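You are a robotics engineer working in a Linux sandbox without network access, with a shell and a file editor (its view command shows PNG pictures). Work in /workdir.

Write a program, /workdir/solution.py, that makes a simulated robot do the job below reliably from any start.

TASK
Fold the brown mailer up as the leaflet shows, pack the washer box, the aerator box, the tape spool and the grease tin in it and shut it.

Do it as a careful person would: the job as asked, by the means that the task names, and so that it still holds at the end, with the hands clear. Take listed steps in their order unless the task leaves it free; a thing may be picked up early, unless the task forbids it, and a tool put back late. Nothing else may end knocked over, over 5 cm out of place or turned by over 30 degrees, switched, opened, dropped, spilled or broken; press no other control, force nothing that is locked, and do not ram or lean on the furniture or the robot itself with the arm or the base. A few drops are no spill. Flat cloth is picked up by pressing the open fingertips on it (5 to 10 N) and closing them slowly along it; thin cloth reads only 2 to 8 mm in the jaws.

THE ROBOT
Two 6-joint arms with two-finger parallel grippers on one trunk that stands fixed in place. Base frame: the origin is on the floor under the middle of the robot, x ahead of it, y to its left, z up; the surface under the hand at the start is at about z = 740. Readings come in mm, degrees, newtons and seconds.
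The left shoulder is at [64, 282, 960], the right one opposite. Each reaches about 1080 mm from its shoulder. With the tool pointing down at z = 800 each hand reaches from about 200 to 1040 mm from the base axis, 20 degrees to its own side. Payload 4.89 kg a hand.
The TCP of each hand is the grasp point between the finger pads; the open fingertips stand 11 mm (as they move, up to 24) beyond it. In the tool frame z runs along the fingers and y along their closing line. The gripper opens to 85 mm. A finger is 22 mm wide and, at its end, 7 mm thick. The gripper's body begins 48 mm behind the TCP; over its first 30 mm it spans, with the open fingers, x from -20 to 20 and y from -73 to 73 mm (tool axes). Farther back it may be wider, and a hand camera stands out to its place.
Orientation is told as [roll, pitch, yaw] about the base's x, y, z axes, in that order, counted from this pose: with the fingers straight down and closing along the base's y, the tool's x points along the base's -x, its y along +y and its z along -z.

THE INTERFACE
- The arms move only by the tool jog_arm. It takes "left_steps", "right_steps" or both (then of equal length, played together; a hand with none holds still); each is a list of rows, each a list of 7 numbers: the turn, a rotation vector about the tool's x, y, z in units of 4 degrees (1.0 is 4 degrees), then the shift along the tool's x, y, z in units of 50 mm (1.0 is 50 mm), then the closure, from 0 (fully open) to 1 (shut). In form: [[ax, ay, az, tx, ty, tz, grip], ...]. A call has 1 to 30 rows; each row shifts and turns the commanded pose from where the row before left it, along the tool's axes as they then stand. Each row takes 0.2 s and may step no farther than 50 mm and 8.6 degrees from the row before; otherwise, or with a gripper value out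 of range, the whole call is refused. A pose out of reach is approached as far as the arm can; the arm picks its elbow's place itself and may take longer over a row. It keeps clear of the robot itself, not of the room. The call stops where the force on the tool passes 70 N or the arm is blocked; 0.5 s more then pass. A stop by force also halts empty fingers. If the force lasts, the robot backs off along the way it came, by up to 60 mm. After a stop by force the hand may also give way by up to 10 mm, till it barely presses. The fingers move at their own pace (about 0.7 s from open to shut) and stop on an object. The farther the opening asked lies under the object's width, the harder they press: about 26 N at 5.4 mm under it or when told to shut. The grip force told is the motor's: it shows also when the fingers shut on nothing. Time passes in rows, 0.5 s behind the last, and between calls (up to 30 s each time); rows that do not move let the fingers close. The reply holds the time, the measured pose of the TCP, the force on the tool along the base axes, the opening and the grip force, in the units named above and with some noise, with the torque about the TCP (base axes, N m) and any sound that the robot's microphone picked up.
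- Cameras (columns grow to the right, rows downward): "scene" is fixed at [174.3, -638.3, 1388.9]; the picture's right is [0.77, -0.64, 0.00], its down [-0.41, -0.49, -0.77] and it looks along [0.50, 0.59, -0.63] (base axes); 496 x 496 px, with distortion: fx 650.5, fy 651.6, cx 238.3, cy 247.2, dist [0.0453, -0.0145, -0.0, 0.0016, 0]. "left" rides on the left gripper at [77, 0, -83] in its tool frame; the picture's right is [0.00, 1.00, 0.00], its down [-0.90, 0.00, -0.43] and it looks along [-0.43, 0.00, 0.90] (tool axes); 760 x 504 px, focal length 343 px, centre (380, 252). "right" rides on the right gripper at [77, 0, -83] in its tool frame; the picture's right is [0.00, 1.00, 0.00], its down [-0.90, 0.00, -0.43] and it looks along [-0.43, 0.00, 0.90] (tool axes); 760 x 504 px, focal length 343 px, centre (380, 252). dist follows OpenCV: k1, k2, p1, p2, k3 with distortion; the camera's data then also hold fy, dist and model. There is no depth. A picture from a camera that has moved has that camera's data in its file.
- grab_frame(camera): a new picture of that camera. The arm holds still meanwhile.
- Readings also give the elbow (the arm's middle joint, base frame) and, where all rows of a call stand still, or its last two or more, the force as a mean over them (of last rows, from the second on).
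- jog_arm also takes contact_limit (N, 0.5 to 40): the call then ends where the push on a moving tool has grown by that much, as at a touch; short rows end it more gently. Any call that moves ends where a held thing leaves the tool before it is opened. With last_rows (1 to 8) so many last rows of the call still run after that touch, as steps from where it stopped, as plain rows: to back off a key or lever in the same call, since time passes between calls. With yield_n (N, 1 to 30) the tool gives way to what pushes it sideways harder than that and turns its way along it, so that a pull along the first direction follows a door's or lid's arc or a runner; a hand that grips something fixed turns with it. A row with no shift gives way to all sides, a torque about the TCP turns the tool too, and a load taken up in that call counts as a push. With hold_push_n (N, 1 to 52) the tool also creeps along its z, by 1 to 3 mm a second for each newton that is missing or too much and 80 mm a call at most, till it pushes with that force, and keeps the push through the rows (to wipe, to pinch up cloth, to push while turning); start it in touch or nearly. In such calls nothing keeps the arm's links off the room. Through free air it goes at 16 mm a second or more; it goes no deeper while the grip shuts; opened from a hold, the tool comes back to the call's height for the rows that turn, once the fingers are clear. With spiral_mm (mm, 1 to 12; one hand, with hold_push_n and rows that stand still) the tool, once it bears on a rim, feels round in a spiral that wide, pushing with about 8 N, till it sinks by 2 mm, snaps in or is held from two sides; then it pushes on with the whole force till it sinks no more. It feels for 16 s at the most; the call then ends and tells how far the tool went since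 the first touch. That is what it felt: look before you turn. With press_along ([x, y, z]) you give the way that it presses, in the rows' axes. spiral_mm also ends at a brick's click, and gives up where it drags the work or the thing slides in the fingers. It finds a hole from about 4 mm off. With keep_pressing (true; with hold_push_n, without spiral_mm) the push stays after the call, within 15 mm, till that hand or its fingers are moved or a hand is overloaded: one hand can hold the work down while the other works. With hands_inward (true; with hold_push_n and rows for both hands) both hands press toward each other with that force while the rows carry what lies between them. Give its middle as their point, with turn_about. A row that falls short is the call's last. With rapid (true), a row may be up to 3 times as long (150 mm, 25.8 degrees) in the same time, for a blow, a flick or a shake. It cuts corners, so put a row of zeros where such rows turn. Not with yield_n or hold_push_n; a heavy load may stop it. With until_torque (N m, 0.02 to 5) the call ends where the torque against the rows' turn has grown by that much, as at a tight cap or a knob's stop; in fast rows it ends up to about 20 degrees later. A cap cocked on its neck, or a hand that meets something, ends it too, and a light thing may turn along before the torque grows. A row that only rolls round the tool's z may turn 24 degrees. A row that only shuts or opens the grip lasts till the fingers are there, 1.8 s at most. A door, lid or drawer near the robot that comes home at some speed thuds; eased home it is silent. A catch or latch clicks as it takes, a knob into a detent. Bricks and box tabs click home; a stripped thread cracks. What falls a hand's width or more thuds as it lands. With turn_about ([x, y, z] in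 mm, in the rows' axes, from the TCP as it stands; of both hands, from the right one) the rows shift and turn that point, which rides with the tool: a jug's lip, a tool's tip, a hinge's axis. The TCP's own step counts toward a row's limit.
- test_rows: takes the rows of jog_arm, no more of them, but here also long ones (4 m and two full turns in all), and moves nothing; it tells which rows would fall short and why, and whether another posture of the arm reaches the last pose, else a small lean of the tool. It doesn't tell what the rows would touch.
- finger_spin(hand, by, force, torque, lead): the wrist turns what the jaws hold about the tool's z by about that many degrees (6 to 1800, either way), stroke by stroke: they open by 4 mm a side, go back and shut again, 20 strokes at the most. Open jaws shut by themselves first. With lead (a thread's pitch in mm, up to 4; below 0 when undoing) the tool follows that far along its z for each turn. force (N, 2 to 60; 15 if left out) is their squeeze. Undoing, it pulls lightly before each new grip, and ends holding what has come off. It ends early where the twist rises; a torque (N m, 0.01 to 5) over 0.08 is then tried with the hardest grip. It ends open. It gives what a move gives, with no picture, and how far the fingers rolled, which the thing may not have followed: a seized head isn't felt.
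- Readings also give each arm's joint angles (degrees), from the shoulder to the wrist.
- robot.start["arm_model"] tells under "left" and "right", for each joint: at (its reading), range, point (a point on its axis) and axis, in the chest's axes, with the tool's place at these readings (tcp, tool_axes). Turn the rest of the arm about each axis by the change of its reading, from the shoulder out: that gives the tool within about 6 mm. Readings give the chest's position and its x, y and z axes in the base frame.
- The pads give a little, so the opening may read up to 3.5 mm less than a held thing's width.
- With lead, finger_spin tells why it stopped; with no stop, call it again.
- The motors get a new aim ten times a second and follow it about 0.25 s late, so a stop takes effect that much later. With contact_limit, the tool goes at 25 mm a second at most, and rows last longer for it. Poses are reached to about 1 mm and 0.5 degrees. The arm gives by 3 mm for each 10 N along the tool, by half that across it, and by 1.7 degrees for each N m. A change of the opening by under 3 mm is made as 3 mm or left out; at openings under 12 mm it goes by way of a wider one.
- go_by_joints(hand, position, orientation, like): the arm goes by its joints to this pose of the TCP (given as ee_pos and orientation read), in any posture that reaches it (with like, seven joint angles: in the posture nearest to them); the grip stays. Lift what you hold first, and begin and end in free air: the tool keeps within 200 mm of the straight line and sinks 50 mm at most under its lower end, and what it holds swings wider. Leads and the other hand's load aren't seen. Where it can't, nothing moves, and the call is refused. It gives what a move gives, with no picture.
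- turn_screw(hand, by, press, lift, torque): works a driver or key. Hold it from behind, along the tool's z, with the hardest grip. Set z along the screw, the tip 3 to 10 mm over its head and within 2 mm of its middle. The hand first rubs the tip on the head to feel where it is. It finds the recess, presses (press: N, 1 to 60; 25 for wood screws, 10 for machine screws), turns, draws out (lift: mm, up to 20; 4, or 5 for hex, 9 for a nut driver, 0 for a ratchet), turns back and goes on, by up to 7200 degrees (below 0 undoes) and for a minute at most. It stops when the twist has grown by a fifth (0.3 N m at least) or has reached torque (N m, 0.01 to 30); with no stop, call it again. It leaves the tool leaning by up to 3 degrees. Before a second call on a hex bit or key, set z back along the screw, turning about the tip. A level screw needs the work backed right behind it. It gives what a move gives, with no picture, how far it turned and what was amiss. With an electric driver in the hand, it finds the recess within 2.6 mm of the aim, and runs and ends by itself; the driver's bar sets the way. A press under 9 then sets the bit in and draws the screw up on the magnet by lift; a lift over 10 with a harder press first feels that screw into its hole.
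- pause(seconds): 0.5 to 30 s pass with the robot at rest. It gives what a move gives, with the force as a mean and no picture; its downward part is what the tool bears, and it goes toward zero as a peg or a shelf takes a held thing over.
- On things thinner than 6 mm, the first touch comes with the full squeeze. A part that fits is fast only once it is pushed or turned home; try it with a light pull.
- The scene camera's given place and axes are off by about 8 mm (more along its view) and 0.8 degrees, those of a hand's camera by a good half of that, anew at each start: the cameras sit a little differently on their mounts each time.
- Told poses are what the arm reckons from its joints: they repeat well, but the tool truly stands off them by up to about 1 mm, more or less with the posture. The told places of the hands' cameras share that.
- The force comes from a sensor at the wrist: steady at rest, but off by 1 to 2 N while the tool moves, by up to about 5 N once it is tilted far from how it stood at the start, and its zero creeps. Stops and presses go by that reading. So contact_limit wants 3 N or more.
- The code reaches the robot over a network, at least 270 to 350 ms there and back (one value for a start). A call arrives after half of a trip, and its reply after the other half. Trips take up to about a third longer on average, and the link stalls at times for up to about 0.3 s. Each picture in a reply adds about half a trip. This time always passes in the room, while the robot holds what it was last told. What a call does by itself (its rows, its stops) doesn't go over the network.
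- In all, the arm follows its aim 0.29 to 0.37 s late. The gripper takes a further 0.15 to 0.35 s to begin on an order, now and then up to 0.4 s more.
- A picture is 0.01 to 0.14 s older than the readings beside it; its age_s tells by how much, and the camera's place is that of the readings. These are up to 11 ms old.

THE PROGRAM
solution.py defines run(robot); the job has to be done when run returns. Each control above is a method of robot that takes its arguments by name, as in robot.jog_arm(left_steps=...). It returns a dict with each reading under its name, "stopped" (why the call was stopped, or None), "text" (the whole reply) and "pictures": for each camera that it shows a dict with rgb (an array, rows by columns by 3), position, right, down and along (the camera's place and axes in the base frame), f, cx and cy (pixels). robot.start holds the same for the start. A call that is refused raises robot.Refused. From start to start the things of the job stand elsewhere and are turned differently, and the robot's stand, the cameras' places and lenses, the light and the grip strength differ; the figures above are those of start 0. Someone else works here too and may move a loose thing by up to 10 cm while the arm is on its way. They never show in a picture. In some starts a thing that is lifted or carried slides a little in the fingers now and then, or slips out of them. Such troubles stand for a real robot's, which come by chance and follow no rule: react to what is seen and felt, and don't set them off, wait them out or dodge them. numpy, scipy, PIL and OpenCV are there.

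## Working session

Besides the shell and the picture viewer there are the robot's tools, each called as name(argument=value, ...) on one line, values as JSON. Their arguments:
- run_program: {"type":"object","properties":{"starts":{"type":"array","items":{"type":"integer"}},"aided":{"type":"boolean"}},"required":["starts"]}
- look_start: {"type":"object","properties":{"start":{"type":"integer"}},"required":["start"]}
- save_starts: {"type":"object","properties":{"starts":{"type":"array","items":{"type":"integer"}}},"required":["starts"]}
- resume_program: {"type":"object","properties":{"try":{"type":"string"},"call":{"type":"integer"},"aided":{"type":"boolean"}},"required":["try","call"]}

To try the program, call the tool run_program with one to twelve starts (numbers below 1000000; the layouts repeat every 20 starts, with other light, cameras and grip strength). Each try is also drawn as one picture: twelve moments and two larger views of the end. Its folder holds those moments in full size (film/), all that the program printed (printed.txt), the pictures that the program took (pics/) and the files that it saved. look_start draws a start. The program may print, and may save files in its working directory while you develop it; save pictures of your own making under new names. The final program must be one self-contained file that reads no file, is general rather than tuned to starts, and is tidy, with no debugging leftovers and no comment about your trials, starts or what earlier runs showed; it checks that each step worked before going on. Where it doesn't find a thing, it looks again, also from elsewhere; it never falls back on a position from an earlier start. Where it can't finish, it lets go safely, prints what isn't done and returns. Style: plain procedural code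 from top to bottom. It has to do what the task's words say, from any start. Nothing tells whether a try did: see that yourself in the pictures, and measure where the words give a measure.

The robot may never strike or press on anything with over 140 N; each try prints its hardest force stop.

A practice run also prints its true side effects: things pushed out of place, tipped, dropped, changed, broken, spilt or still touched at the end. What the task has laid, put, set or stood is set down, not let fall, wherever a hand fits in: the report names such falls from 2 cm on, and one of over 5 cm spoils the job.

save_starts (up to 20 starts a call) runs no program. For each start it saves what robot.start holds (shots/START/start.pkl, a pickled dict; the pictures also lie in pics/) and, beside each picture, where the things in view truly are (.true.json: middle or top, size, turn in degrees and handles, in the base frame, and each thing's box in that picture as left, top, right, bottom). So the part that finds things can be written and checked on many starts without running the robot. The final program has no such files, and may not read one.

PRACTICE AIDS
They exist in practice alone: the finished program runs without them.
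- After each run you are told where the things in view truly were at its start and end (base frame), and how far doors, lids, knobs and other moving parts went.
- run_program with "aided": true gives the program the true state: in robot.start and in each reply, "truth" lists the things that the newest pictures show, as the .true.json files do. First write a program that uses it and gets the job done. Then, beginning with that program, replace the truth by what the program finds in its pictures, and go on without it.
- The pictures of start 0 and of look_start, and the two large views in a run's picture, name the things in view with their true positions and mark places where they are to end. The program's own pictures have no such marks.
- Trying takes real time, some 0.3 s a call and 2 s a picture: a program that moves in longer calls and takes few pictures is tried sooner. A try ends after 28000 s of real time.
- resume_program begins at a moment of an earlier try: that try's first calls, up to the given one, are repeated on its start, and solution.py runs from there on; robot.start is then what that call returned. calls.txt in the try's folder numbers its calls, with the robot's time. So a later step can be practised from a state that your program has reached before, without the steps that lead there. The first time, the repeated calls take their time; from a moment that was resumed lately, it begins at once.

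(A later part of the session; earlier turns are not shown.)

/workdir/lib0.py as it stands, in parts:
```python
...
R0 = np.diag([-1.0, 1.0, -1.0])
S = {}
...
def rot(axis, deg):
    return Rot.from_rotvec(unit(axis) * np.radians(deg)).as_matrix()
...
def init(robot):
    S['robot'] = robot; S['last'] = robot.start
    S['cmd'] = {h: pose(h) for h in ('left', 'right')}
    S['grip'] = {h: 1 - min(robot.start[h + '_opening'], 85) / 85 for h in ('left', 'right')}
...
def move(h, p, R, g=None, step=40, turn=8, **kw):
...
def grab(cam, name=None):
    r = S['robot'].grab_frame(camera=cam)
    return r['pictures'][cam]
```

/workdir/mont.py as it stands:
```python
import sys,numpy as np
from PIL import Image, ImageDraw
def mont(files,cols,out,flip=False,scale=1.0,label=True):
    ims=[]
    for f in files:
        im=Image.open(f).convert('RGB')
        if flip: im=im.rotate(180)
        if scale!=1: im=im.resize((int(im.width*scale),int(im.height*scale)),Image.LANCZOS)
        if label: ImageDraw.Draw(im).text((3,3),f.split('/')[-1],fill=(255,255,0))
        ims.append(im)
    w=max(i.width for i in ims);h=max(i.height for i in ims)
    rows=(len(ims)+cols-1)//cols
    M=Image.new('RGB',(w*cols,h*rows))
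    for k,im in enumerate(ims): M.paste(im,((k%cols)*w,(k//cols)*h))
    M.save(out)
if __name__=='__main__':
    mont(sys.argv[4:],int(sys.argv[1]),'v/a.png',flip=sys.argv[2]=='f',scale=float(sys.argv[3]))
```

View /workdir/v/a.png

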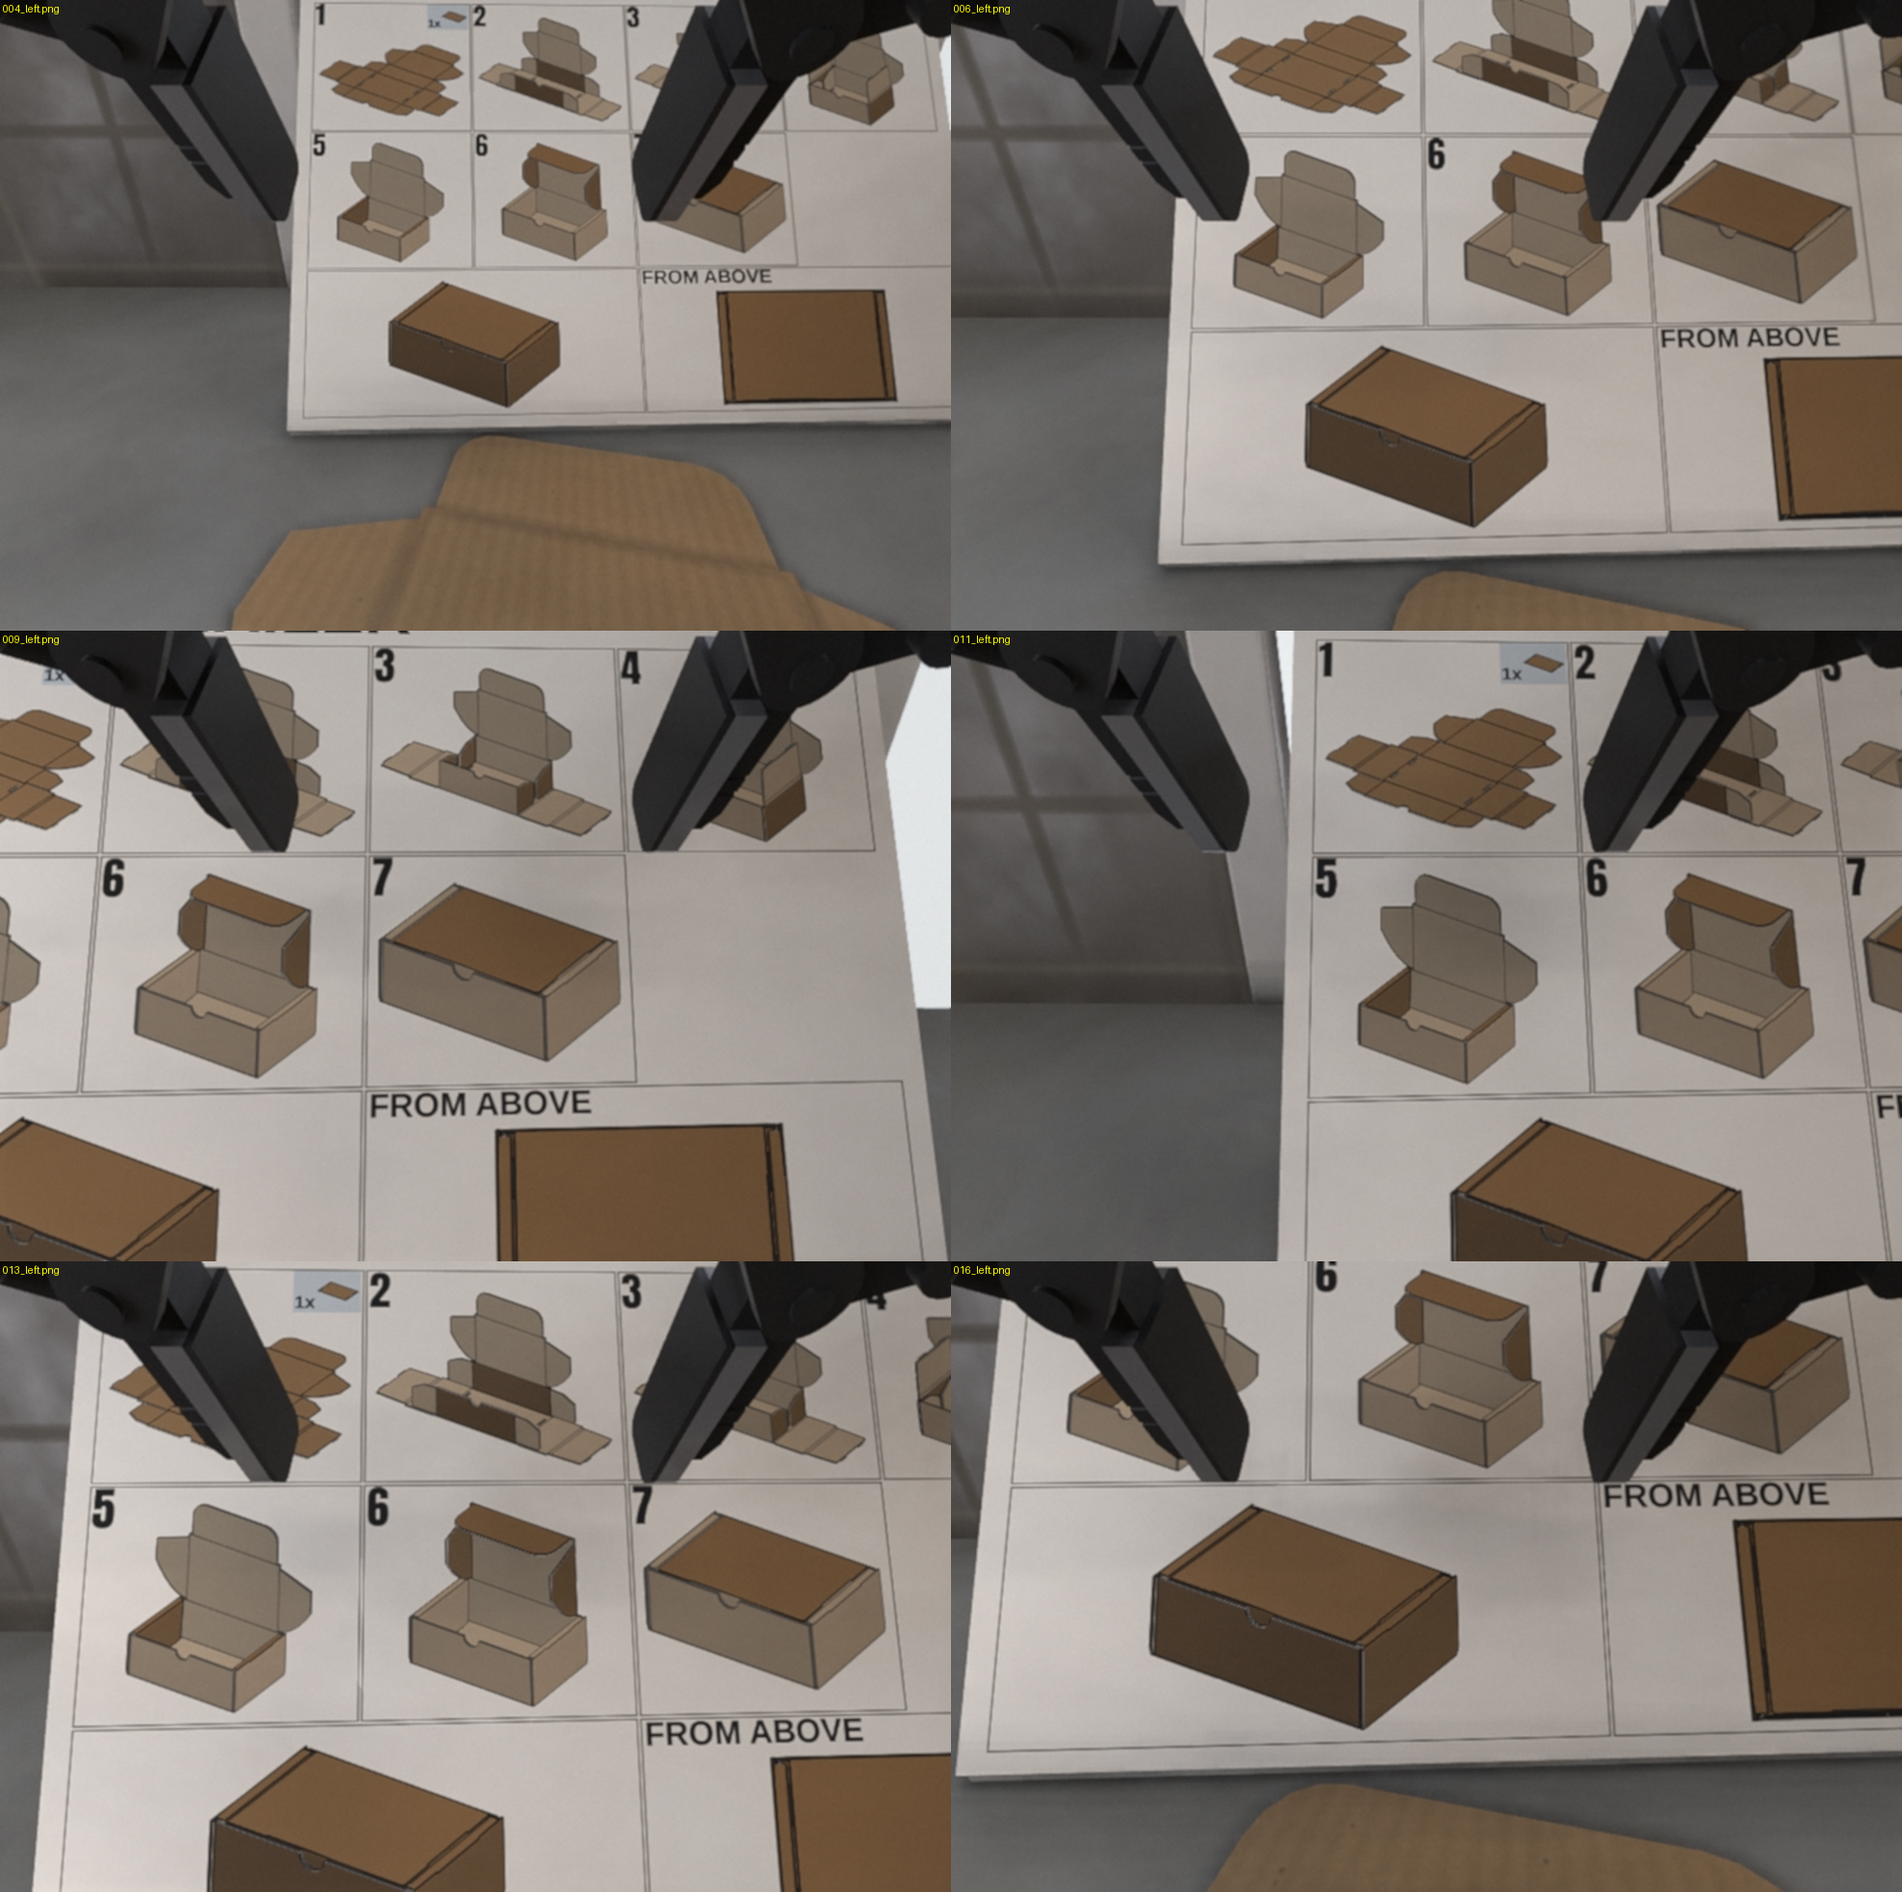

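```bash
cd /workdir && cat > tools.py <<'EOF'
import numpy as np, cv2, json
from PIL import Image
def load(f):
    d=json.load(open(f.replace('.png','.json')))
    p={k:(np.array(v) if isinstance(v,list) else v) for k,v in d.items()}
    p['rgb']=np.array(Image.open(f).convert('RGB')); return p
def project(p,X):
    d=X-p['position']; z=d@p['along']; x=(d@p['right'])/z; y=(d@p['down'])/z
    if 'dist' in p:
        k1,k2,p1,p2,k3=p['dist']; r2=x*x+y*y; k=1+k1*r2+k2*r2**2+k3*r2**3
        x,y=x*k+2*p1*x*y+p2*(r2+2*x*x), y*k+p1*(r2+2*y*y)+2*p2*x*y
    return np.stack([p['cx']+p['f']*x,p['cy']+p.get('fy',p['f'])*y],-1),z
def ortho(p,c,yaw,z,ur,vr,s):
    u=np.arange(ur[0],ur[1],1/s); v=np.arange(vr[1],vr[0],-1/s)
    U,V=np.meshgrid(u,v); a=np.radians(yaw)
    X=np.stack([c[0]+U*np.cos(a)-V*np.sin(a),c[1]+U*np.sin(a)+V*np.cos(a),U*0+z],-1)
    px,d=project(p,X); px[d<1]=-100
    return cv2.remap(p['rgb'],px[...,0].astype('f4')-.5,px[...,1].astype('f4')-.5,cv2.INTER_CUBIC)
def grid(im,ur,vr,s,step=20):
    im=im.copy(); ov=im.copy()
    for u in range(int(np.ceil(ur[0]/step))*step,ur[1],step):
        x=int((u-ur[0])*s); cv2.line(ov,(x,0),(x,im.shape[0]),(0,255,255),1); cv2.putText(im,str(u),(x+2,12),0,.4,(255,255,0))
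    for v in range(int(np.ceil(vr[0]/step))*step,vr[1],step):
        y=int((vr[1]-v)*s); cv2.line(ov,(0,y),(im.shape[1],y),(0,255,255),1); cv2.putText(im,str(v),(2,y-2),0,.4,(255,255,0))
    return cv2.addWeighted(im,.8,ov,.2,0)
EOF
python3 -c "
from tools import *
p=load('runs/003_start12/pics/018_left.png')
ur=(-240,240);vr=(-140,310)
Image.fromarray(grid(ortho(p,(504,53),-102,743,ur,vr,3),ur,vr,3)).save('v/b.png')
"; python3 mont.py 2 f 1.2 runs/003_start12/pics/{021,023,026,028,030,033,035,038}_left.png
```

```text
(no output)
```

View /workdir/v/b.png

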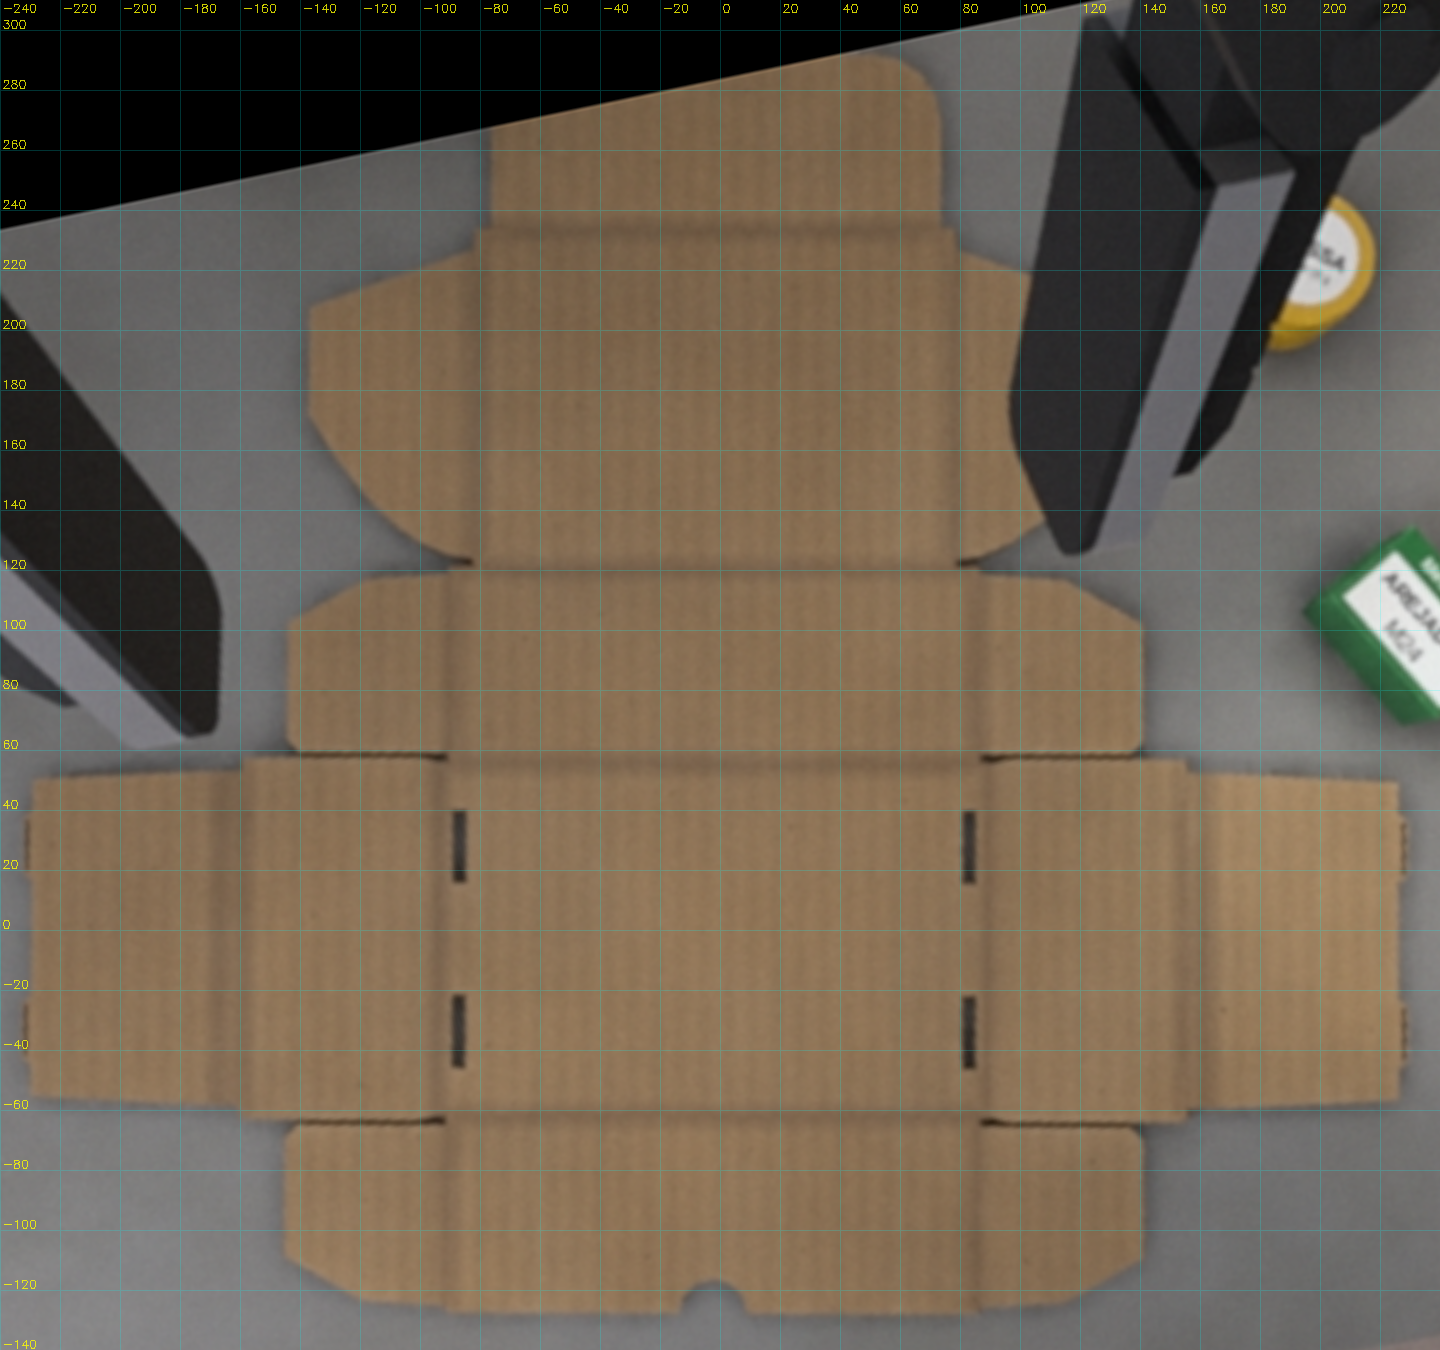

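View /workdir/v/a.png

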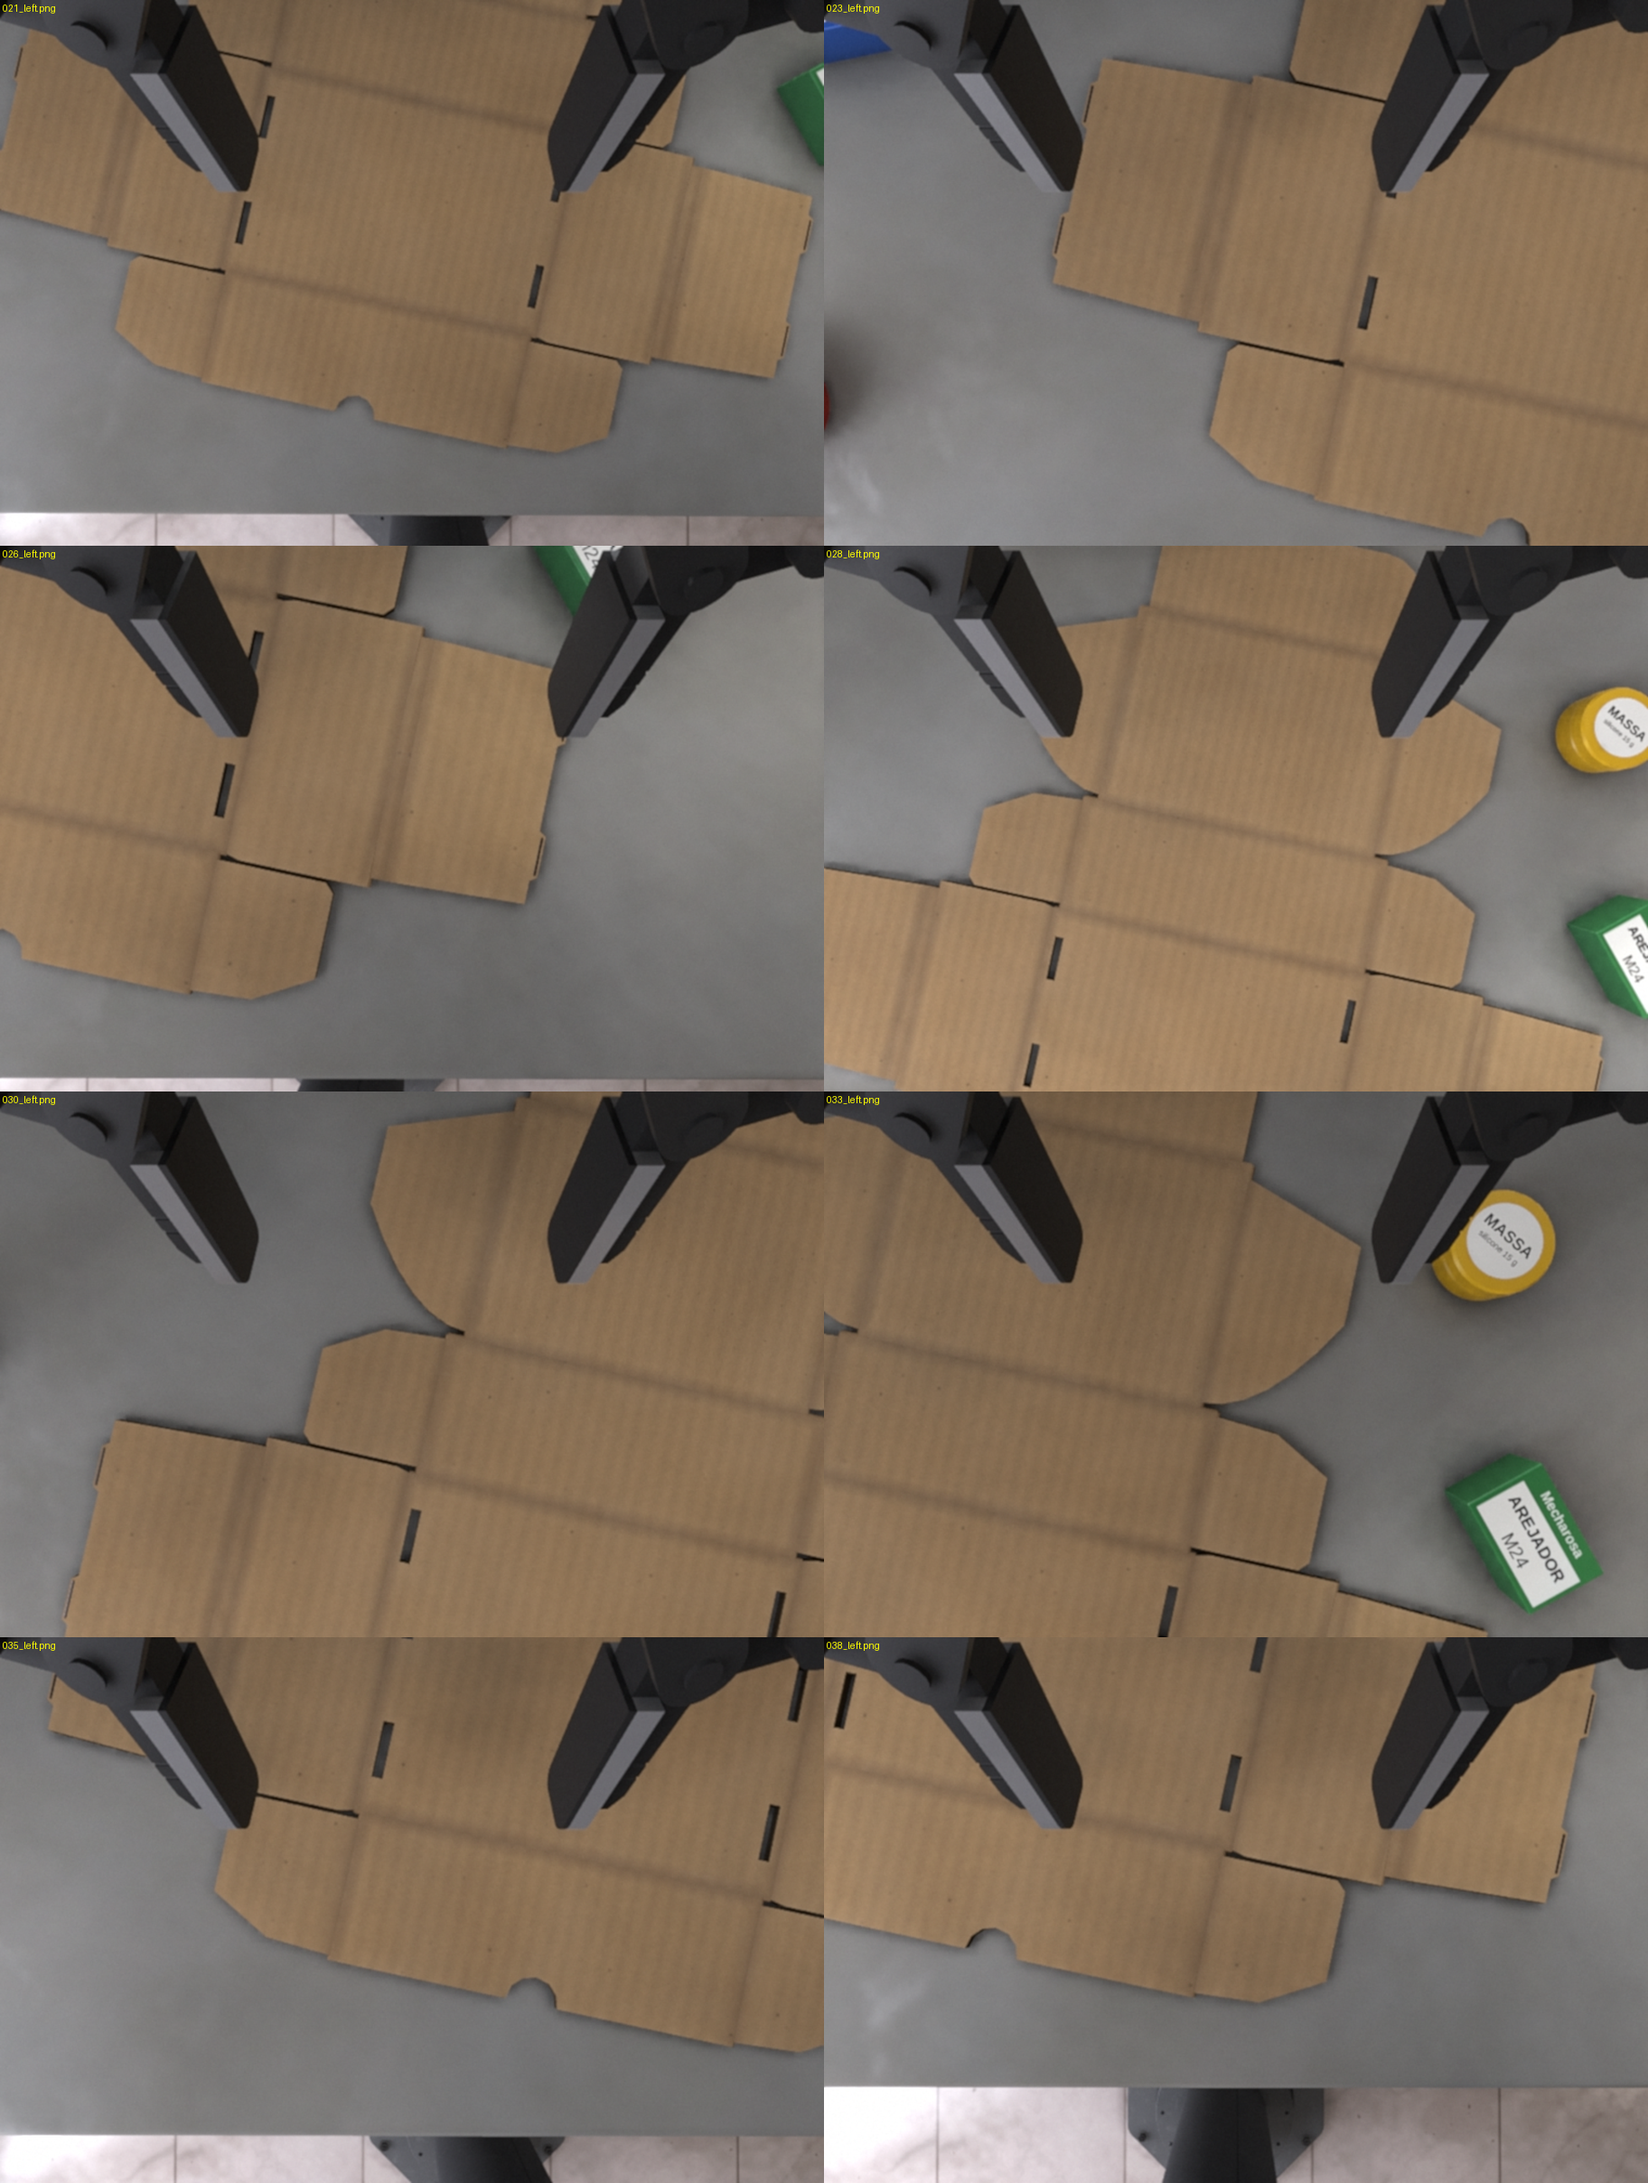

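```bash
cd /workdir && cat > e2.py <<'EOF'
def pr(h, tag=''):
    r = S['last']; print(tag, r['time'], h[0], r[h+'_ee_pos'], r[h+'_orientation'], 'F', r[h+'_ft_force'], 'op', r[h+'_opening'], r['stopped'])
def run(robot):
    init(robot)
    move('right', [560, -150, 900], R0); pr('right')
    RL = rot([1,0,0], -64.5) @ rot([0,0,1], -90) @ R0
    pc = np.array([560, 60, 925.]); 
    move('left', pc - RL @ [77, 0, -83], RL); pr('left')
    grab('left')
    move('right', [560, -150, 900], R0, g=1); pr('right'); grab('left')
    Rr = rot([0,0,1], 90) @ R0
    move('right', [560, -150, 900], Rr, g=1); pr('right'); grab('left')
    move('right', [560, -150, 900], Rr, g=0.5); pr('right'); grab('left')
    move('right', [560, -150, 900], Rr, g=0); pr('right'); grab('left')
    move('right', [560, -70, 945], Rr, g=1); pr('right'); grab('left')
    move('right', [560, -70, 945], Rr, g=.8); pr('right'); grab('left')
    move('right', [560, -70, 945], R0, g=1); pr('right'); grab('left')
    move('right', [560, -250, 850], R0, g=1); pr('right'); grab('left')
    move('left', [560, 300, 1000], R0)
    # touch the table
    move('right', [560, -280, 775], R0, g=1); pr('right')
    move('right', [560, -280, 755], R0, g=1, step=2, contact_limit=3); pr('right','touch'); print(S['last']['text'][:300])
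    for i in range(2):
        S['last'] = robot.jog_arm(right_steps=[[0,0,0,0,0,0,1]]*2); pr('right','still')
    for i in range(4):
        S['last'] = robot.jog_arm(right_steps=[[0,0,0,0,0,1/50,1],[0,0,0,0,0,0,1],[0,0,0,0,0,0,1]]); pr('right','+1')
    for i in range(2):
        S['last'] = robot.jog_arm(right_steps=[[0,0,0,0,0,0,1]]*2); pr('right','still')
    for i in range(6):
        S['last'] = robot.jog_arm(right_steps=[[0,0,0,0,0,-1/50,1],[0,0,0,0,0,0,1],[0,0,0,0,0,0,1]]); pr('right','-1')
    for g in [.75,.5,.25,0]:
        move('right', [560, -280, 770], R0, g=g)
        move('right', [560, -280, 745], R0, step=1.5, contact_limit=3); pr('right','touch')
        move('right', [560, -280, 770], R0)
    print([t['name'] for t in S['last']['truth']] if isinstance(S['last']['truth'], list) else S['last']['truth'])
    r = robot.test_rows(right_steps=[[0,0,0,0,10,0,1]]*2); print(r)
EOF
cat lib0.py e2.py > solution.py
```

```text
(no output)
```

run_program(starts=[14], aided=true)

```text
start 14: the program ran to its end; ended at 82 s after 49 calls; force stops 0; side effects: none; picture: runs/004_start14/film.png
truly, at the start (base frame, mm): brown mailer middle [521.0, 36.0, 741.0], turned -84.0 degrees; washer box middle [528.0, 307.0, 749.0], turned -152.0 degrees; brown mailer inside top [525.0, 37.0, 743.0], turned -84.0 degrees; aerator box middle [674.0, -140.0, 749.0], turned -18.0 degrees; tape spool middle [753.0, 242.0, 748.0], turned -133.0 degrees; grease tin middle [483.0, -329.0, 748.0], turned -41.0 degrees; brown mailer right inner wall middle [541.0, -152.0, 741.0], turned to 0.0 degrees (shut 90.0, open 0.0); brown mailer right wall top middle [537.0, -118.0, 741.0], turned to 0.0 degrees (shut 90.0, open 0.0); brown mailer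 right outer wall middle [534.0, -83.0, 741.0], turned to -0.0 degrees (shut 90.0, open 0.0); brown mailer right front ear middle [446.0, -82.0, 741.0], turned to -0.0 degrees (shut 90.0, open 0.0); brown mailer right back ear middle [619.0, -64.0, 741.0], turned to 0.0 degrees (shut 90.0, open 0.0); brown mailer right lid wing middle [705.0, -45.0, 741.0], turned to 0.0 degrees (shut 90.0, open 0.0); brown mailer front wall middle [433.0, 27.0, 741.0], turned to 0.0 degrees (shut 90.0, open 0.0); brown mailer left lid wing middle [683.0, 155.0, 741.0], turned to 0.0 degrees (shut 90.0, open 0.0); brown mailer left inner wall middle [500.0, 224.0, 741.0], turned to 0.0 degrees (shut 90.0, open 0.0); brown mailer back wall middle [608.0, 46.0, 741.0], turned to -0.0 degrees (shut 90.0, open 0.0)
truly, at the end (base frame, mm): brown mailer middle [521.0, 36.0, 741.0], turned -84.0 degrees; washer box middle [528.0, 307.0, 749.0], turned -152.0 degrees; brown mailer inside top [525.0, 37.0, 743.0], turned -84.0 degrees; tape spool middle [753.0, 242.0, 748.0], turned -133.0 degrees; grease tin middle [483.0, -329.0, 748.0], turned -41.0 degrees; brown mailer right inner wall middle [541.0, -152.0, 741.0], turned to 0.0 degrees (shut 90.0, open 0.0); brown mailer right wall top middle [537.0, -118.0, 741.0], turned to 0.0 degrees (shut 90.0, open 0.0); brown mailer right outer wall middle [534.0, -83.0, 741.0], turned to -0.0 degrees (shut 90.0, open 0.0); brown mailer right front ear middle [446.0, -82.0, 741.0], turned to -0.0 degrees (shut 90.0, open 0.0); brown mailer left inner wall middle [500.0, 224.0, 741.0], turned to 0.0 degrees (shut 90.0, open 0.0); brown mailer left wall top middle [504.0, 190.0, 741.0], turned to 0.0 degrees (shut 90.0, open 0.0); brown mailer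 left outer wall middle [508.0, 156.0, 741.0], turned to -0.0 degrees (shut 90.0, open 0.0); brown mailer left lid wing middle [683.0, 155.0, 741.0], turned to 0.0 degrees (shut 90.0, open 0.0); brown mailer front wall middle [433.0, 27.0, 741.0], turned to 0.0 degrees (shut 90.0, open 0.0); brown mailer left front ear middle [423.0, 136.0, 741.0], turned to -0.0 degrees (shut 90.0, open 0.0); brown mailer lid middle [694.0, 55.0, 741.0], turned to -0.0 degrees (shut 90.0, open 0.0)
truly, parts that move: brown mailer right inner wall turns from 90 (shut) to 0 (open) degrees: 0 at the start, 0 to 0 on the way, 0 at the end; brown mailer right wall top turns from 90 (shut) to 0 (open) degrees: 0 at the start, 0 to 0 on the way, 0 at the end; brown mailer right outer wall turns from 90 (shut) to 0 (open) degrees: -0 at the start, -0 to -0 on the way, -0 at the end; brown mailer right front ear turns from 90 (shut) to 0 (open) degrees: -0 at the start, -0 to -0 on the way, -0 at the end; brown mailer right back ear turns from 90 (shut) to 0 (open) degrees: 0 at the start, 0 to 0 on the way, 0 at the end; brown mailer right lid wing turns from 90 (shut) to 0 (open) degrees: 0 at the start, 0 to 0 on the way, 0 at the end; brown mailer front wall turns from 90 (shut) to 0 (open) degrees: 0 at the start, 0 to 0 on the way, 0 at the end; brown mailer left lid wing turns from 90 (shut) to 0 (open) degrees: 0 at the start, 0 to 0 on the way, 0 at the end
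34.0, 18.0], 'yaw': -18.0, 'tilt': 0, 'foot_top_z': [740.0, 758.0]}, {'name': 'tape spool', 'centre': [753.0, 242.0, 748.0], 'size': [50.0, 50.0, 17.0], 'yaw': -133.0, 'tilt': 0, 'foot_top_z': [740.0, 757.0]}, {'name': 'grease tin', 'centre': [483.0, -329.0, 748.0], 'size': [42.0, 42.0, 17.0], 'yaw': -41.0, 'tilt': 0, 'foot_top_z': [740.0, 757.0]}, {'name': 'brown mailer right inner wall', 'centre': [541.0, -152.0, 741.0], 'handles': [[544.0, -175.0, 741.0]], 'moves': 'turns', 'axis': [-0.99, -0.11, 0.0], 'pivot': [538.0, -121.0, 741.0], 'now': 0.0, 'shut_open': [90.0, 0.0]}, {'name': 'brown mailer right wall top', 'centre': [537.0, -118.0, 741.0], 'moves': 'turns', 'axis': [-0.99, -0.11, 0.0], 'pivot': [537.0, -114.0, 741.0], 'now': 0.0, 'shut_open': [90.0, 0.0]}, {'name': 'brown mailer right outer wall', 'centre': [534.0, -83.0, 741.0], 'moves': 'turns', 'axis': [-0.99, -0.11, 0.0], 'pivot': [530.0, -52.0, 741.0], 'now': -0.0, 'shut_open': [90.0, 0.0]}, {'name': 'brown mailer right back ear', 'centre': [619.0, -64.0, 741.0], 'handles': [[617.0, -83.0, 741.0]], 'moves': 'turns', 'axis': [-0.99, -0.11, 0.0], 'pivot': [618.0, -39.0, 741.0], 'now': 0.0, 'shut_open': [90.0, 0.0]}, {'name': 'brown mailer right front ear', 'centre': [446.0, -82.0, 741.0], 'handles': [[452.0, -101.0, 741.0]], 'moves': 'turns', 'axis': [-0.99, -0.11, 0.0], 'pivot': [441.0, -58.0, 741.0], 'now': -0.0, 'shut_open': [90.0, 0.0]}, {'name': 'brown mailer left inner wall', 'centre': [500.0, 224.0, 741.0], 'handles': [[498.0, 247.0, 741.0]], 'moves': 'turns', 'axis': [0.99, 0.11, 0.0], 'pivot': [503.0, 193.0, 741.0], 'now': 0.0, 'shut_open': [90.0, 0.0]}, {'name': 'brown mailer right lid wing', 'centre': [705.0, -45.0, 741.0], 'handles': [[719.0, -66.0, 741.0]], 'moves': 'turns', 'axis': [-0.99, -0.11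, 0.0], 'pivot': [701.0, -22.0, 741.0], 'now': 0.0, 'shut_open': [90.0, 0.0]}, {'name': 'brown mailer left wall top', 'centre': [504.0, 190.0, 741.0], 'moves': 'turns', 'axis': [0.99, 0.11, 0.0], 'pivot': [504.0, 187.0, 741.0], 'now': 0.0, 'shut_open': [90.0, 0.0]}, {'name': 'brown mailer left back ear', 'centre': [595.0, 155.0, 741.0], 'handles': [[589.0, 174.0, 741.0]], 'moves': 'turns', 'axis': [0.99, 0.11, 0.0], 'pivot': [600.0, 130.0, 741.0], 'now': 0.0, 'shut_open': [90.0, 0.0]}, {'name': 'brown mailer left outer wall', 'centre': [508.0, 156.0, 741.0], 'moves': 'turns', 'axis': [0.99, 0.11, 0.0], 'pivot': [511.0, 124.0, 741.0], 'now': -0.0, 'shut_open': [90.0, 0.0]}], 'pictures': {}}
```

```bash
cd /workdir; cut -c1-260 runs/004_start14/printed.txt; ls runs/004_start14/pics/*left.png; python3 mont.py 3 n 0.85 $(ls runs/004_start14/pics/*left.png | tail -9)
```

```text
 1.9 r [559.5, -149.4, 899.6] [-0.1, 0.1, 0.0] F [0.4, -0.4, -0.7] op 85.3 None
 5.6 l [559.3, -48.0, 958.8] [-0.4, -64.2, -89.8] F [1.6, -0.7, -4.0] op 85.3 None
 8.3 r [560.8, -149.2, 900.9] [0.0, 0.0, 0.0] F [-0.7, -0.9, -0.4] op 0.0 None
 12.1 r [559.6, -150.8, 899.7] [0.1, 0.0, 89.9] F [-0.1, 0.0, 0.7] op 0.0 None
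 14.4 r [560.2, -150.1, 899.7] [0.1, 0.0, 90.2] F [0.6, -0.5, 0.6] op 42.0 None
 16.8 r [559.3, -149.5, 899.8] [-0.2, 0.2, 90.1] F [0.4, 0.5, 0.1] op 84.7 None
 19.5 r [560.0, -70.2, 945.5] [-0.3, -0.3, 89.7] F [0.2, -0.8, 0.3] op 0.0 None
 21.8 r [560.1, -70.2, 945.5] [0.4, -0.1, 90.2] F [-0.1, -0.8, -0.3] op 16.8 None
 25.7 r [560.1, -70.3, 945.3] [0.0, -0.1, -0.4] F [-0.5, -0.1, -0.3] op 0.0 None
 28.5 r [561.2, -250.2, 849.4] [0.0, 0.0, 0.2] F [0.6, 0.0, 0.0] op 0.0 None
 34.3 r [560.3, -280.0, 775.4] [0.0, 0.0, 0.2] F [0.6, -0.1, -0.8] op 0.0 None
stopped stopped in row 8 (right hand): the force on the tool changed by as much as was asked; the commanded pose now lies on the row's line, as far along as the tool got
touch 36.8 r [559.7, -279.8, 763.7] [-0.1, 0.0, 0.2] F [0.8, -0.1, 1.1] op 0.0 stopped in row 8 (right hand): the force on the tool changed by as much as was asked; the commanded pose now lies on the row's line, as far along as the tool got
time: 36.8
left_ee_pos: [559.7, 299.9, 999.0]
left_orientation: [-0.3, -0.2, -0.2]
left_ft_force: [0.4, -0.5, -0.2]
left_ft_torque: [0.09, 0.06, -0.01]
left_opening: 85.3
left_finger_force: 0.1
left_joint angles: [-1.7, 4.1, 0.0, 107.4, 111.7, 89.7, -1.9]
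left_elbow: [90.1, 414.0, 1384.0]
right_ee_p
still 38.2 r [559.7, -279.8, 763.7] [-0.1, 0.0, 0.2] F [1.1, -0.3, 0.5] op 0.0 None
still 39.6 r [559.7, -279.8, 763.7] [-0.1, 0.0, 0.2] F [0.9, -0.4, 0.3] op 0.0 None
+1 41.1 r [559.7, -279.8, 763.7] [-0.1, 0.0, 0.2] F [0.7, -0.4, 3.1] op 0.0 None
+1 42.7 r [559.7, -279.8, 763.6] [-0.1, 0.0, 0.2] F [-0.4, -0.4, 5.7] op 0.0 None
+1 44.2 r [559.7, -279.8, 763.6] [-0.1, 0.0, 0.2] F [-0.7, -0.6, 8.5] op 0.0 None
+1 45.8 r [559.7, -279.8, 763.6] [-0.1, 0.0, 0.2] F [-1.6, -0.7, 10.9] op 0.0 None
still 47.2 r [559.7, -279.8, 763.6] [-0.1, 0.0, 0.2] F [-1.5, -0.5, 11.0] op 0.0 None
still 48.5 r [559.7, -279.8, 763.6] [-0.1, 0.0, 0.2] F [-1.7, -0.4, 10.8] op 0.0 None
-1 50.1 r [559.7, -279.8, 763.6] [-0.1, 0.0, 0.2] F [-1.1, -0.8, 8.5] op 0.0 None
-1 51.7 r [559.7, -279.8, 763.6] [-0.1, 0.0, 0.2] F [-0.3, -0.3, 5.8] op 0.0 None
-1 53.2 r [559.7, -279.8, 763.7] [-0.1, 0.0, 0.2] F [0.6, -0.3, 3.4] op 0.0 None
-1 54.8 r [559.7, -279.8, 763.7] [-0.1, 0.0, 0.2] F [0.8, -0.1, 0.5] op 0.0 None
-1 56.4 r [559.7, -279.9, 764.8] [-0.1, 0.0, 0.2] F [0.5, -0.5, 0.4] op 0.0 None
-1 57.9 r [559.9, -280.0, 765.8] [-0.1, 0.0, 0.2] F [0.4, -0.8, 0.3] op 0.0 None
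stopped stopped in row 6 (right hand): the force on the tool changed by as much as was asked; the commanded pose now lies on the row's line, as far along as the tool got
touch 61.8 r [559.7, -280.0, 764.0] [-0.1, 0.0, -0.3] F [0.1, -0.1, 1.0] op 20.9 stopped in row 6 (right hand): the force on the tool changed by as much as was asked; the commanded pose now lies on the row's line, as far along as the tool got
stopped stopped in row 8 (right hand): the force on the tool changed by as much as was asked; the commanded pose now lies on the row's line, as far along as the tool got
touch 67.2 r [559.6, -279.6, 761.9] [0.0, 0.0, 0.1] F [0.4, -0.3, -0.1] op 42.9 stopped in row 8 (right hand): the force on the tool changed by as much as was asked; the commanded pose now lies on the row's line, as far along as the tool got
stopped stopped in row 11 (right hand): the force on the tool changed by as much as was asked; the commanded pose now lies on the row's line, as far along as the tool got
touch 73.2 r [560.9, -280.0, 757.9] [0.0, 0.0, -0.4] F [-0.3, -0.1, 0.9] op 64.1 stopped in row 11 (right hand): the force on the tool changed by as much as was asked; the commanded pose now lies on the row's line, as far along as the tool got
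stopped stopped in row 17 (right hand): the force on the tool changed by as much as was asked; the commanded pose now lies on the row's line, as far along as the tool got
touch 80.3 r [560.3, -279.8, 750.7] [0.0, 0.0, 0.1] F [-0.1, 0.0, 0.6] op 85.3 stopped in row 17 (right hand): the force on the tool changed by as much as was asked; the commanded pose now lies on the row's line, as far along as the tool got
['brown mailer', 'washer box', 'brown mailer inside', 'aerator box', 'tape spool', 'grease tin', 'brown mailer right inner wall', 'brown mailer right wall top', 'brown mailer right outer wall', 'brown mailer right back ear', 'brown mailer right front ear', 'br
{'stopped': None, 'text': 'right hand would fall short: row 1, 2 (row 1: the arm would meet the other arm; short by 35.0 mm and 0.0 degrees; no clear posture reaches the last pose from here)', 'right hand would fall short': 'row 1, 2 (row 1: the arm would meet
runs/004_start14/pics/000_left.png
runs/004_start14/pics/004_left.png
runs/004_start14/pics/006_left.png
runs/004_start14/pics/009_left.png
runs/004_start14/pics/011_left.png
runs/004_start14/pics/013_left.png
runs/004_start14/pics/016_left.png
runs/004_start14/pics/018_left.png
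runs/004_start14/pics/021_left.png
runs/004_start14/pics/023_left.png
```

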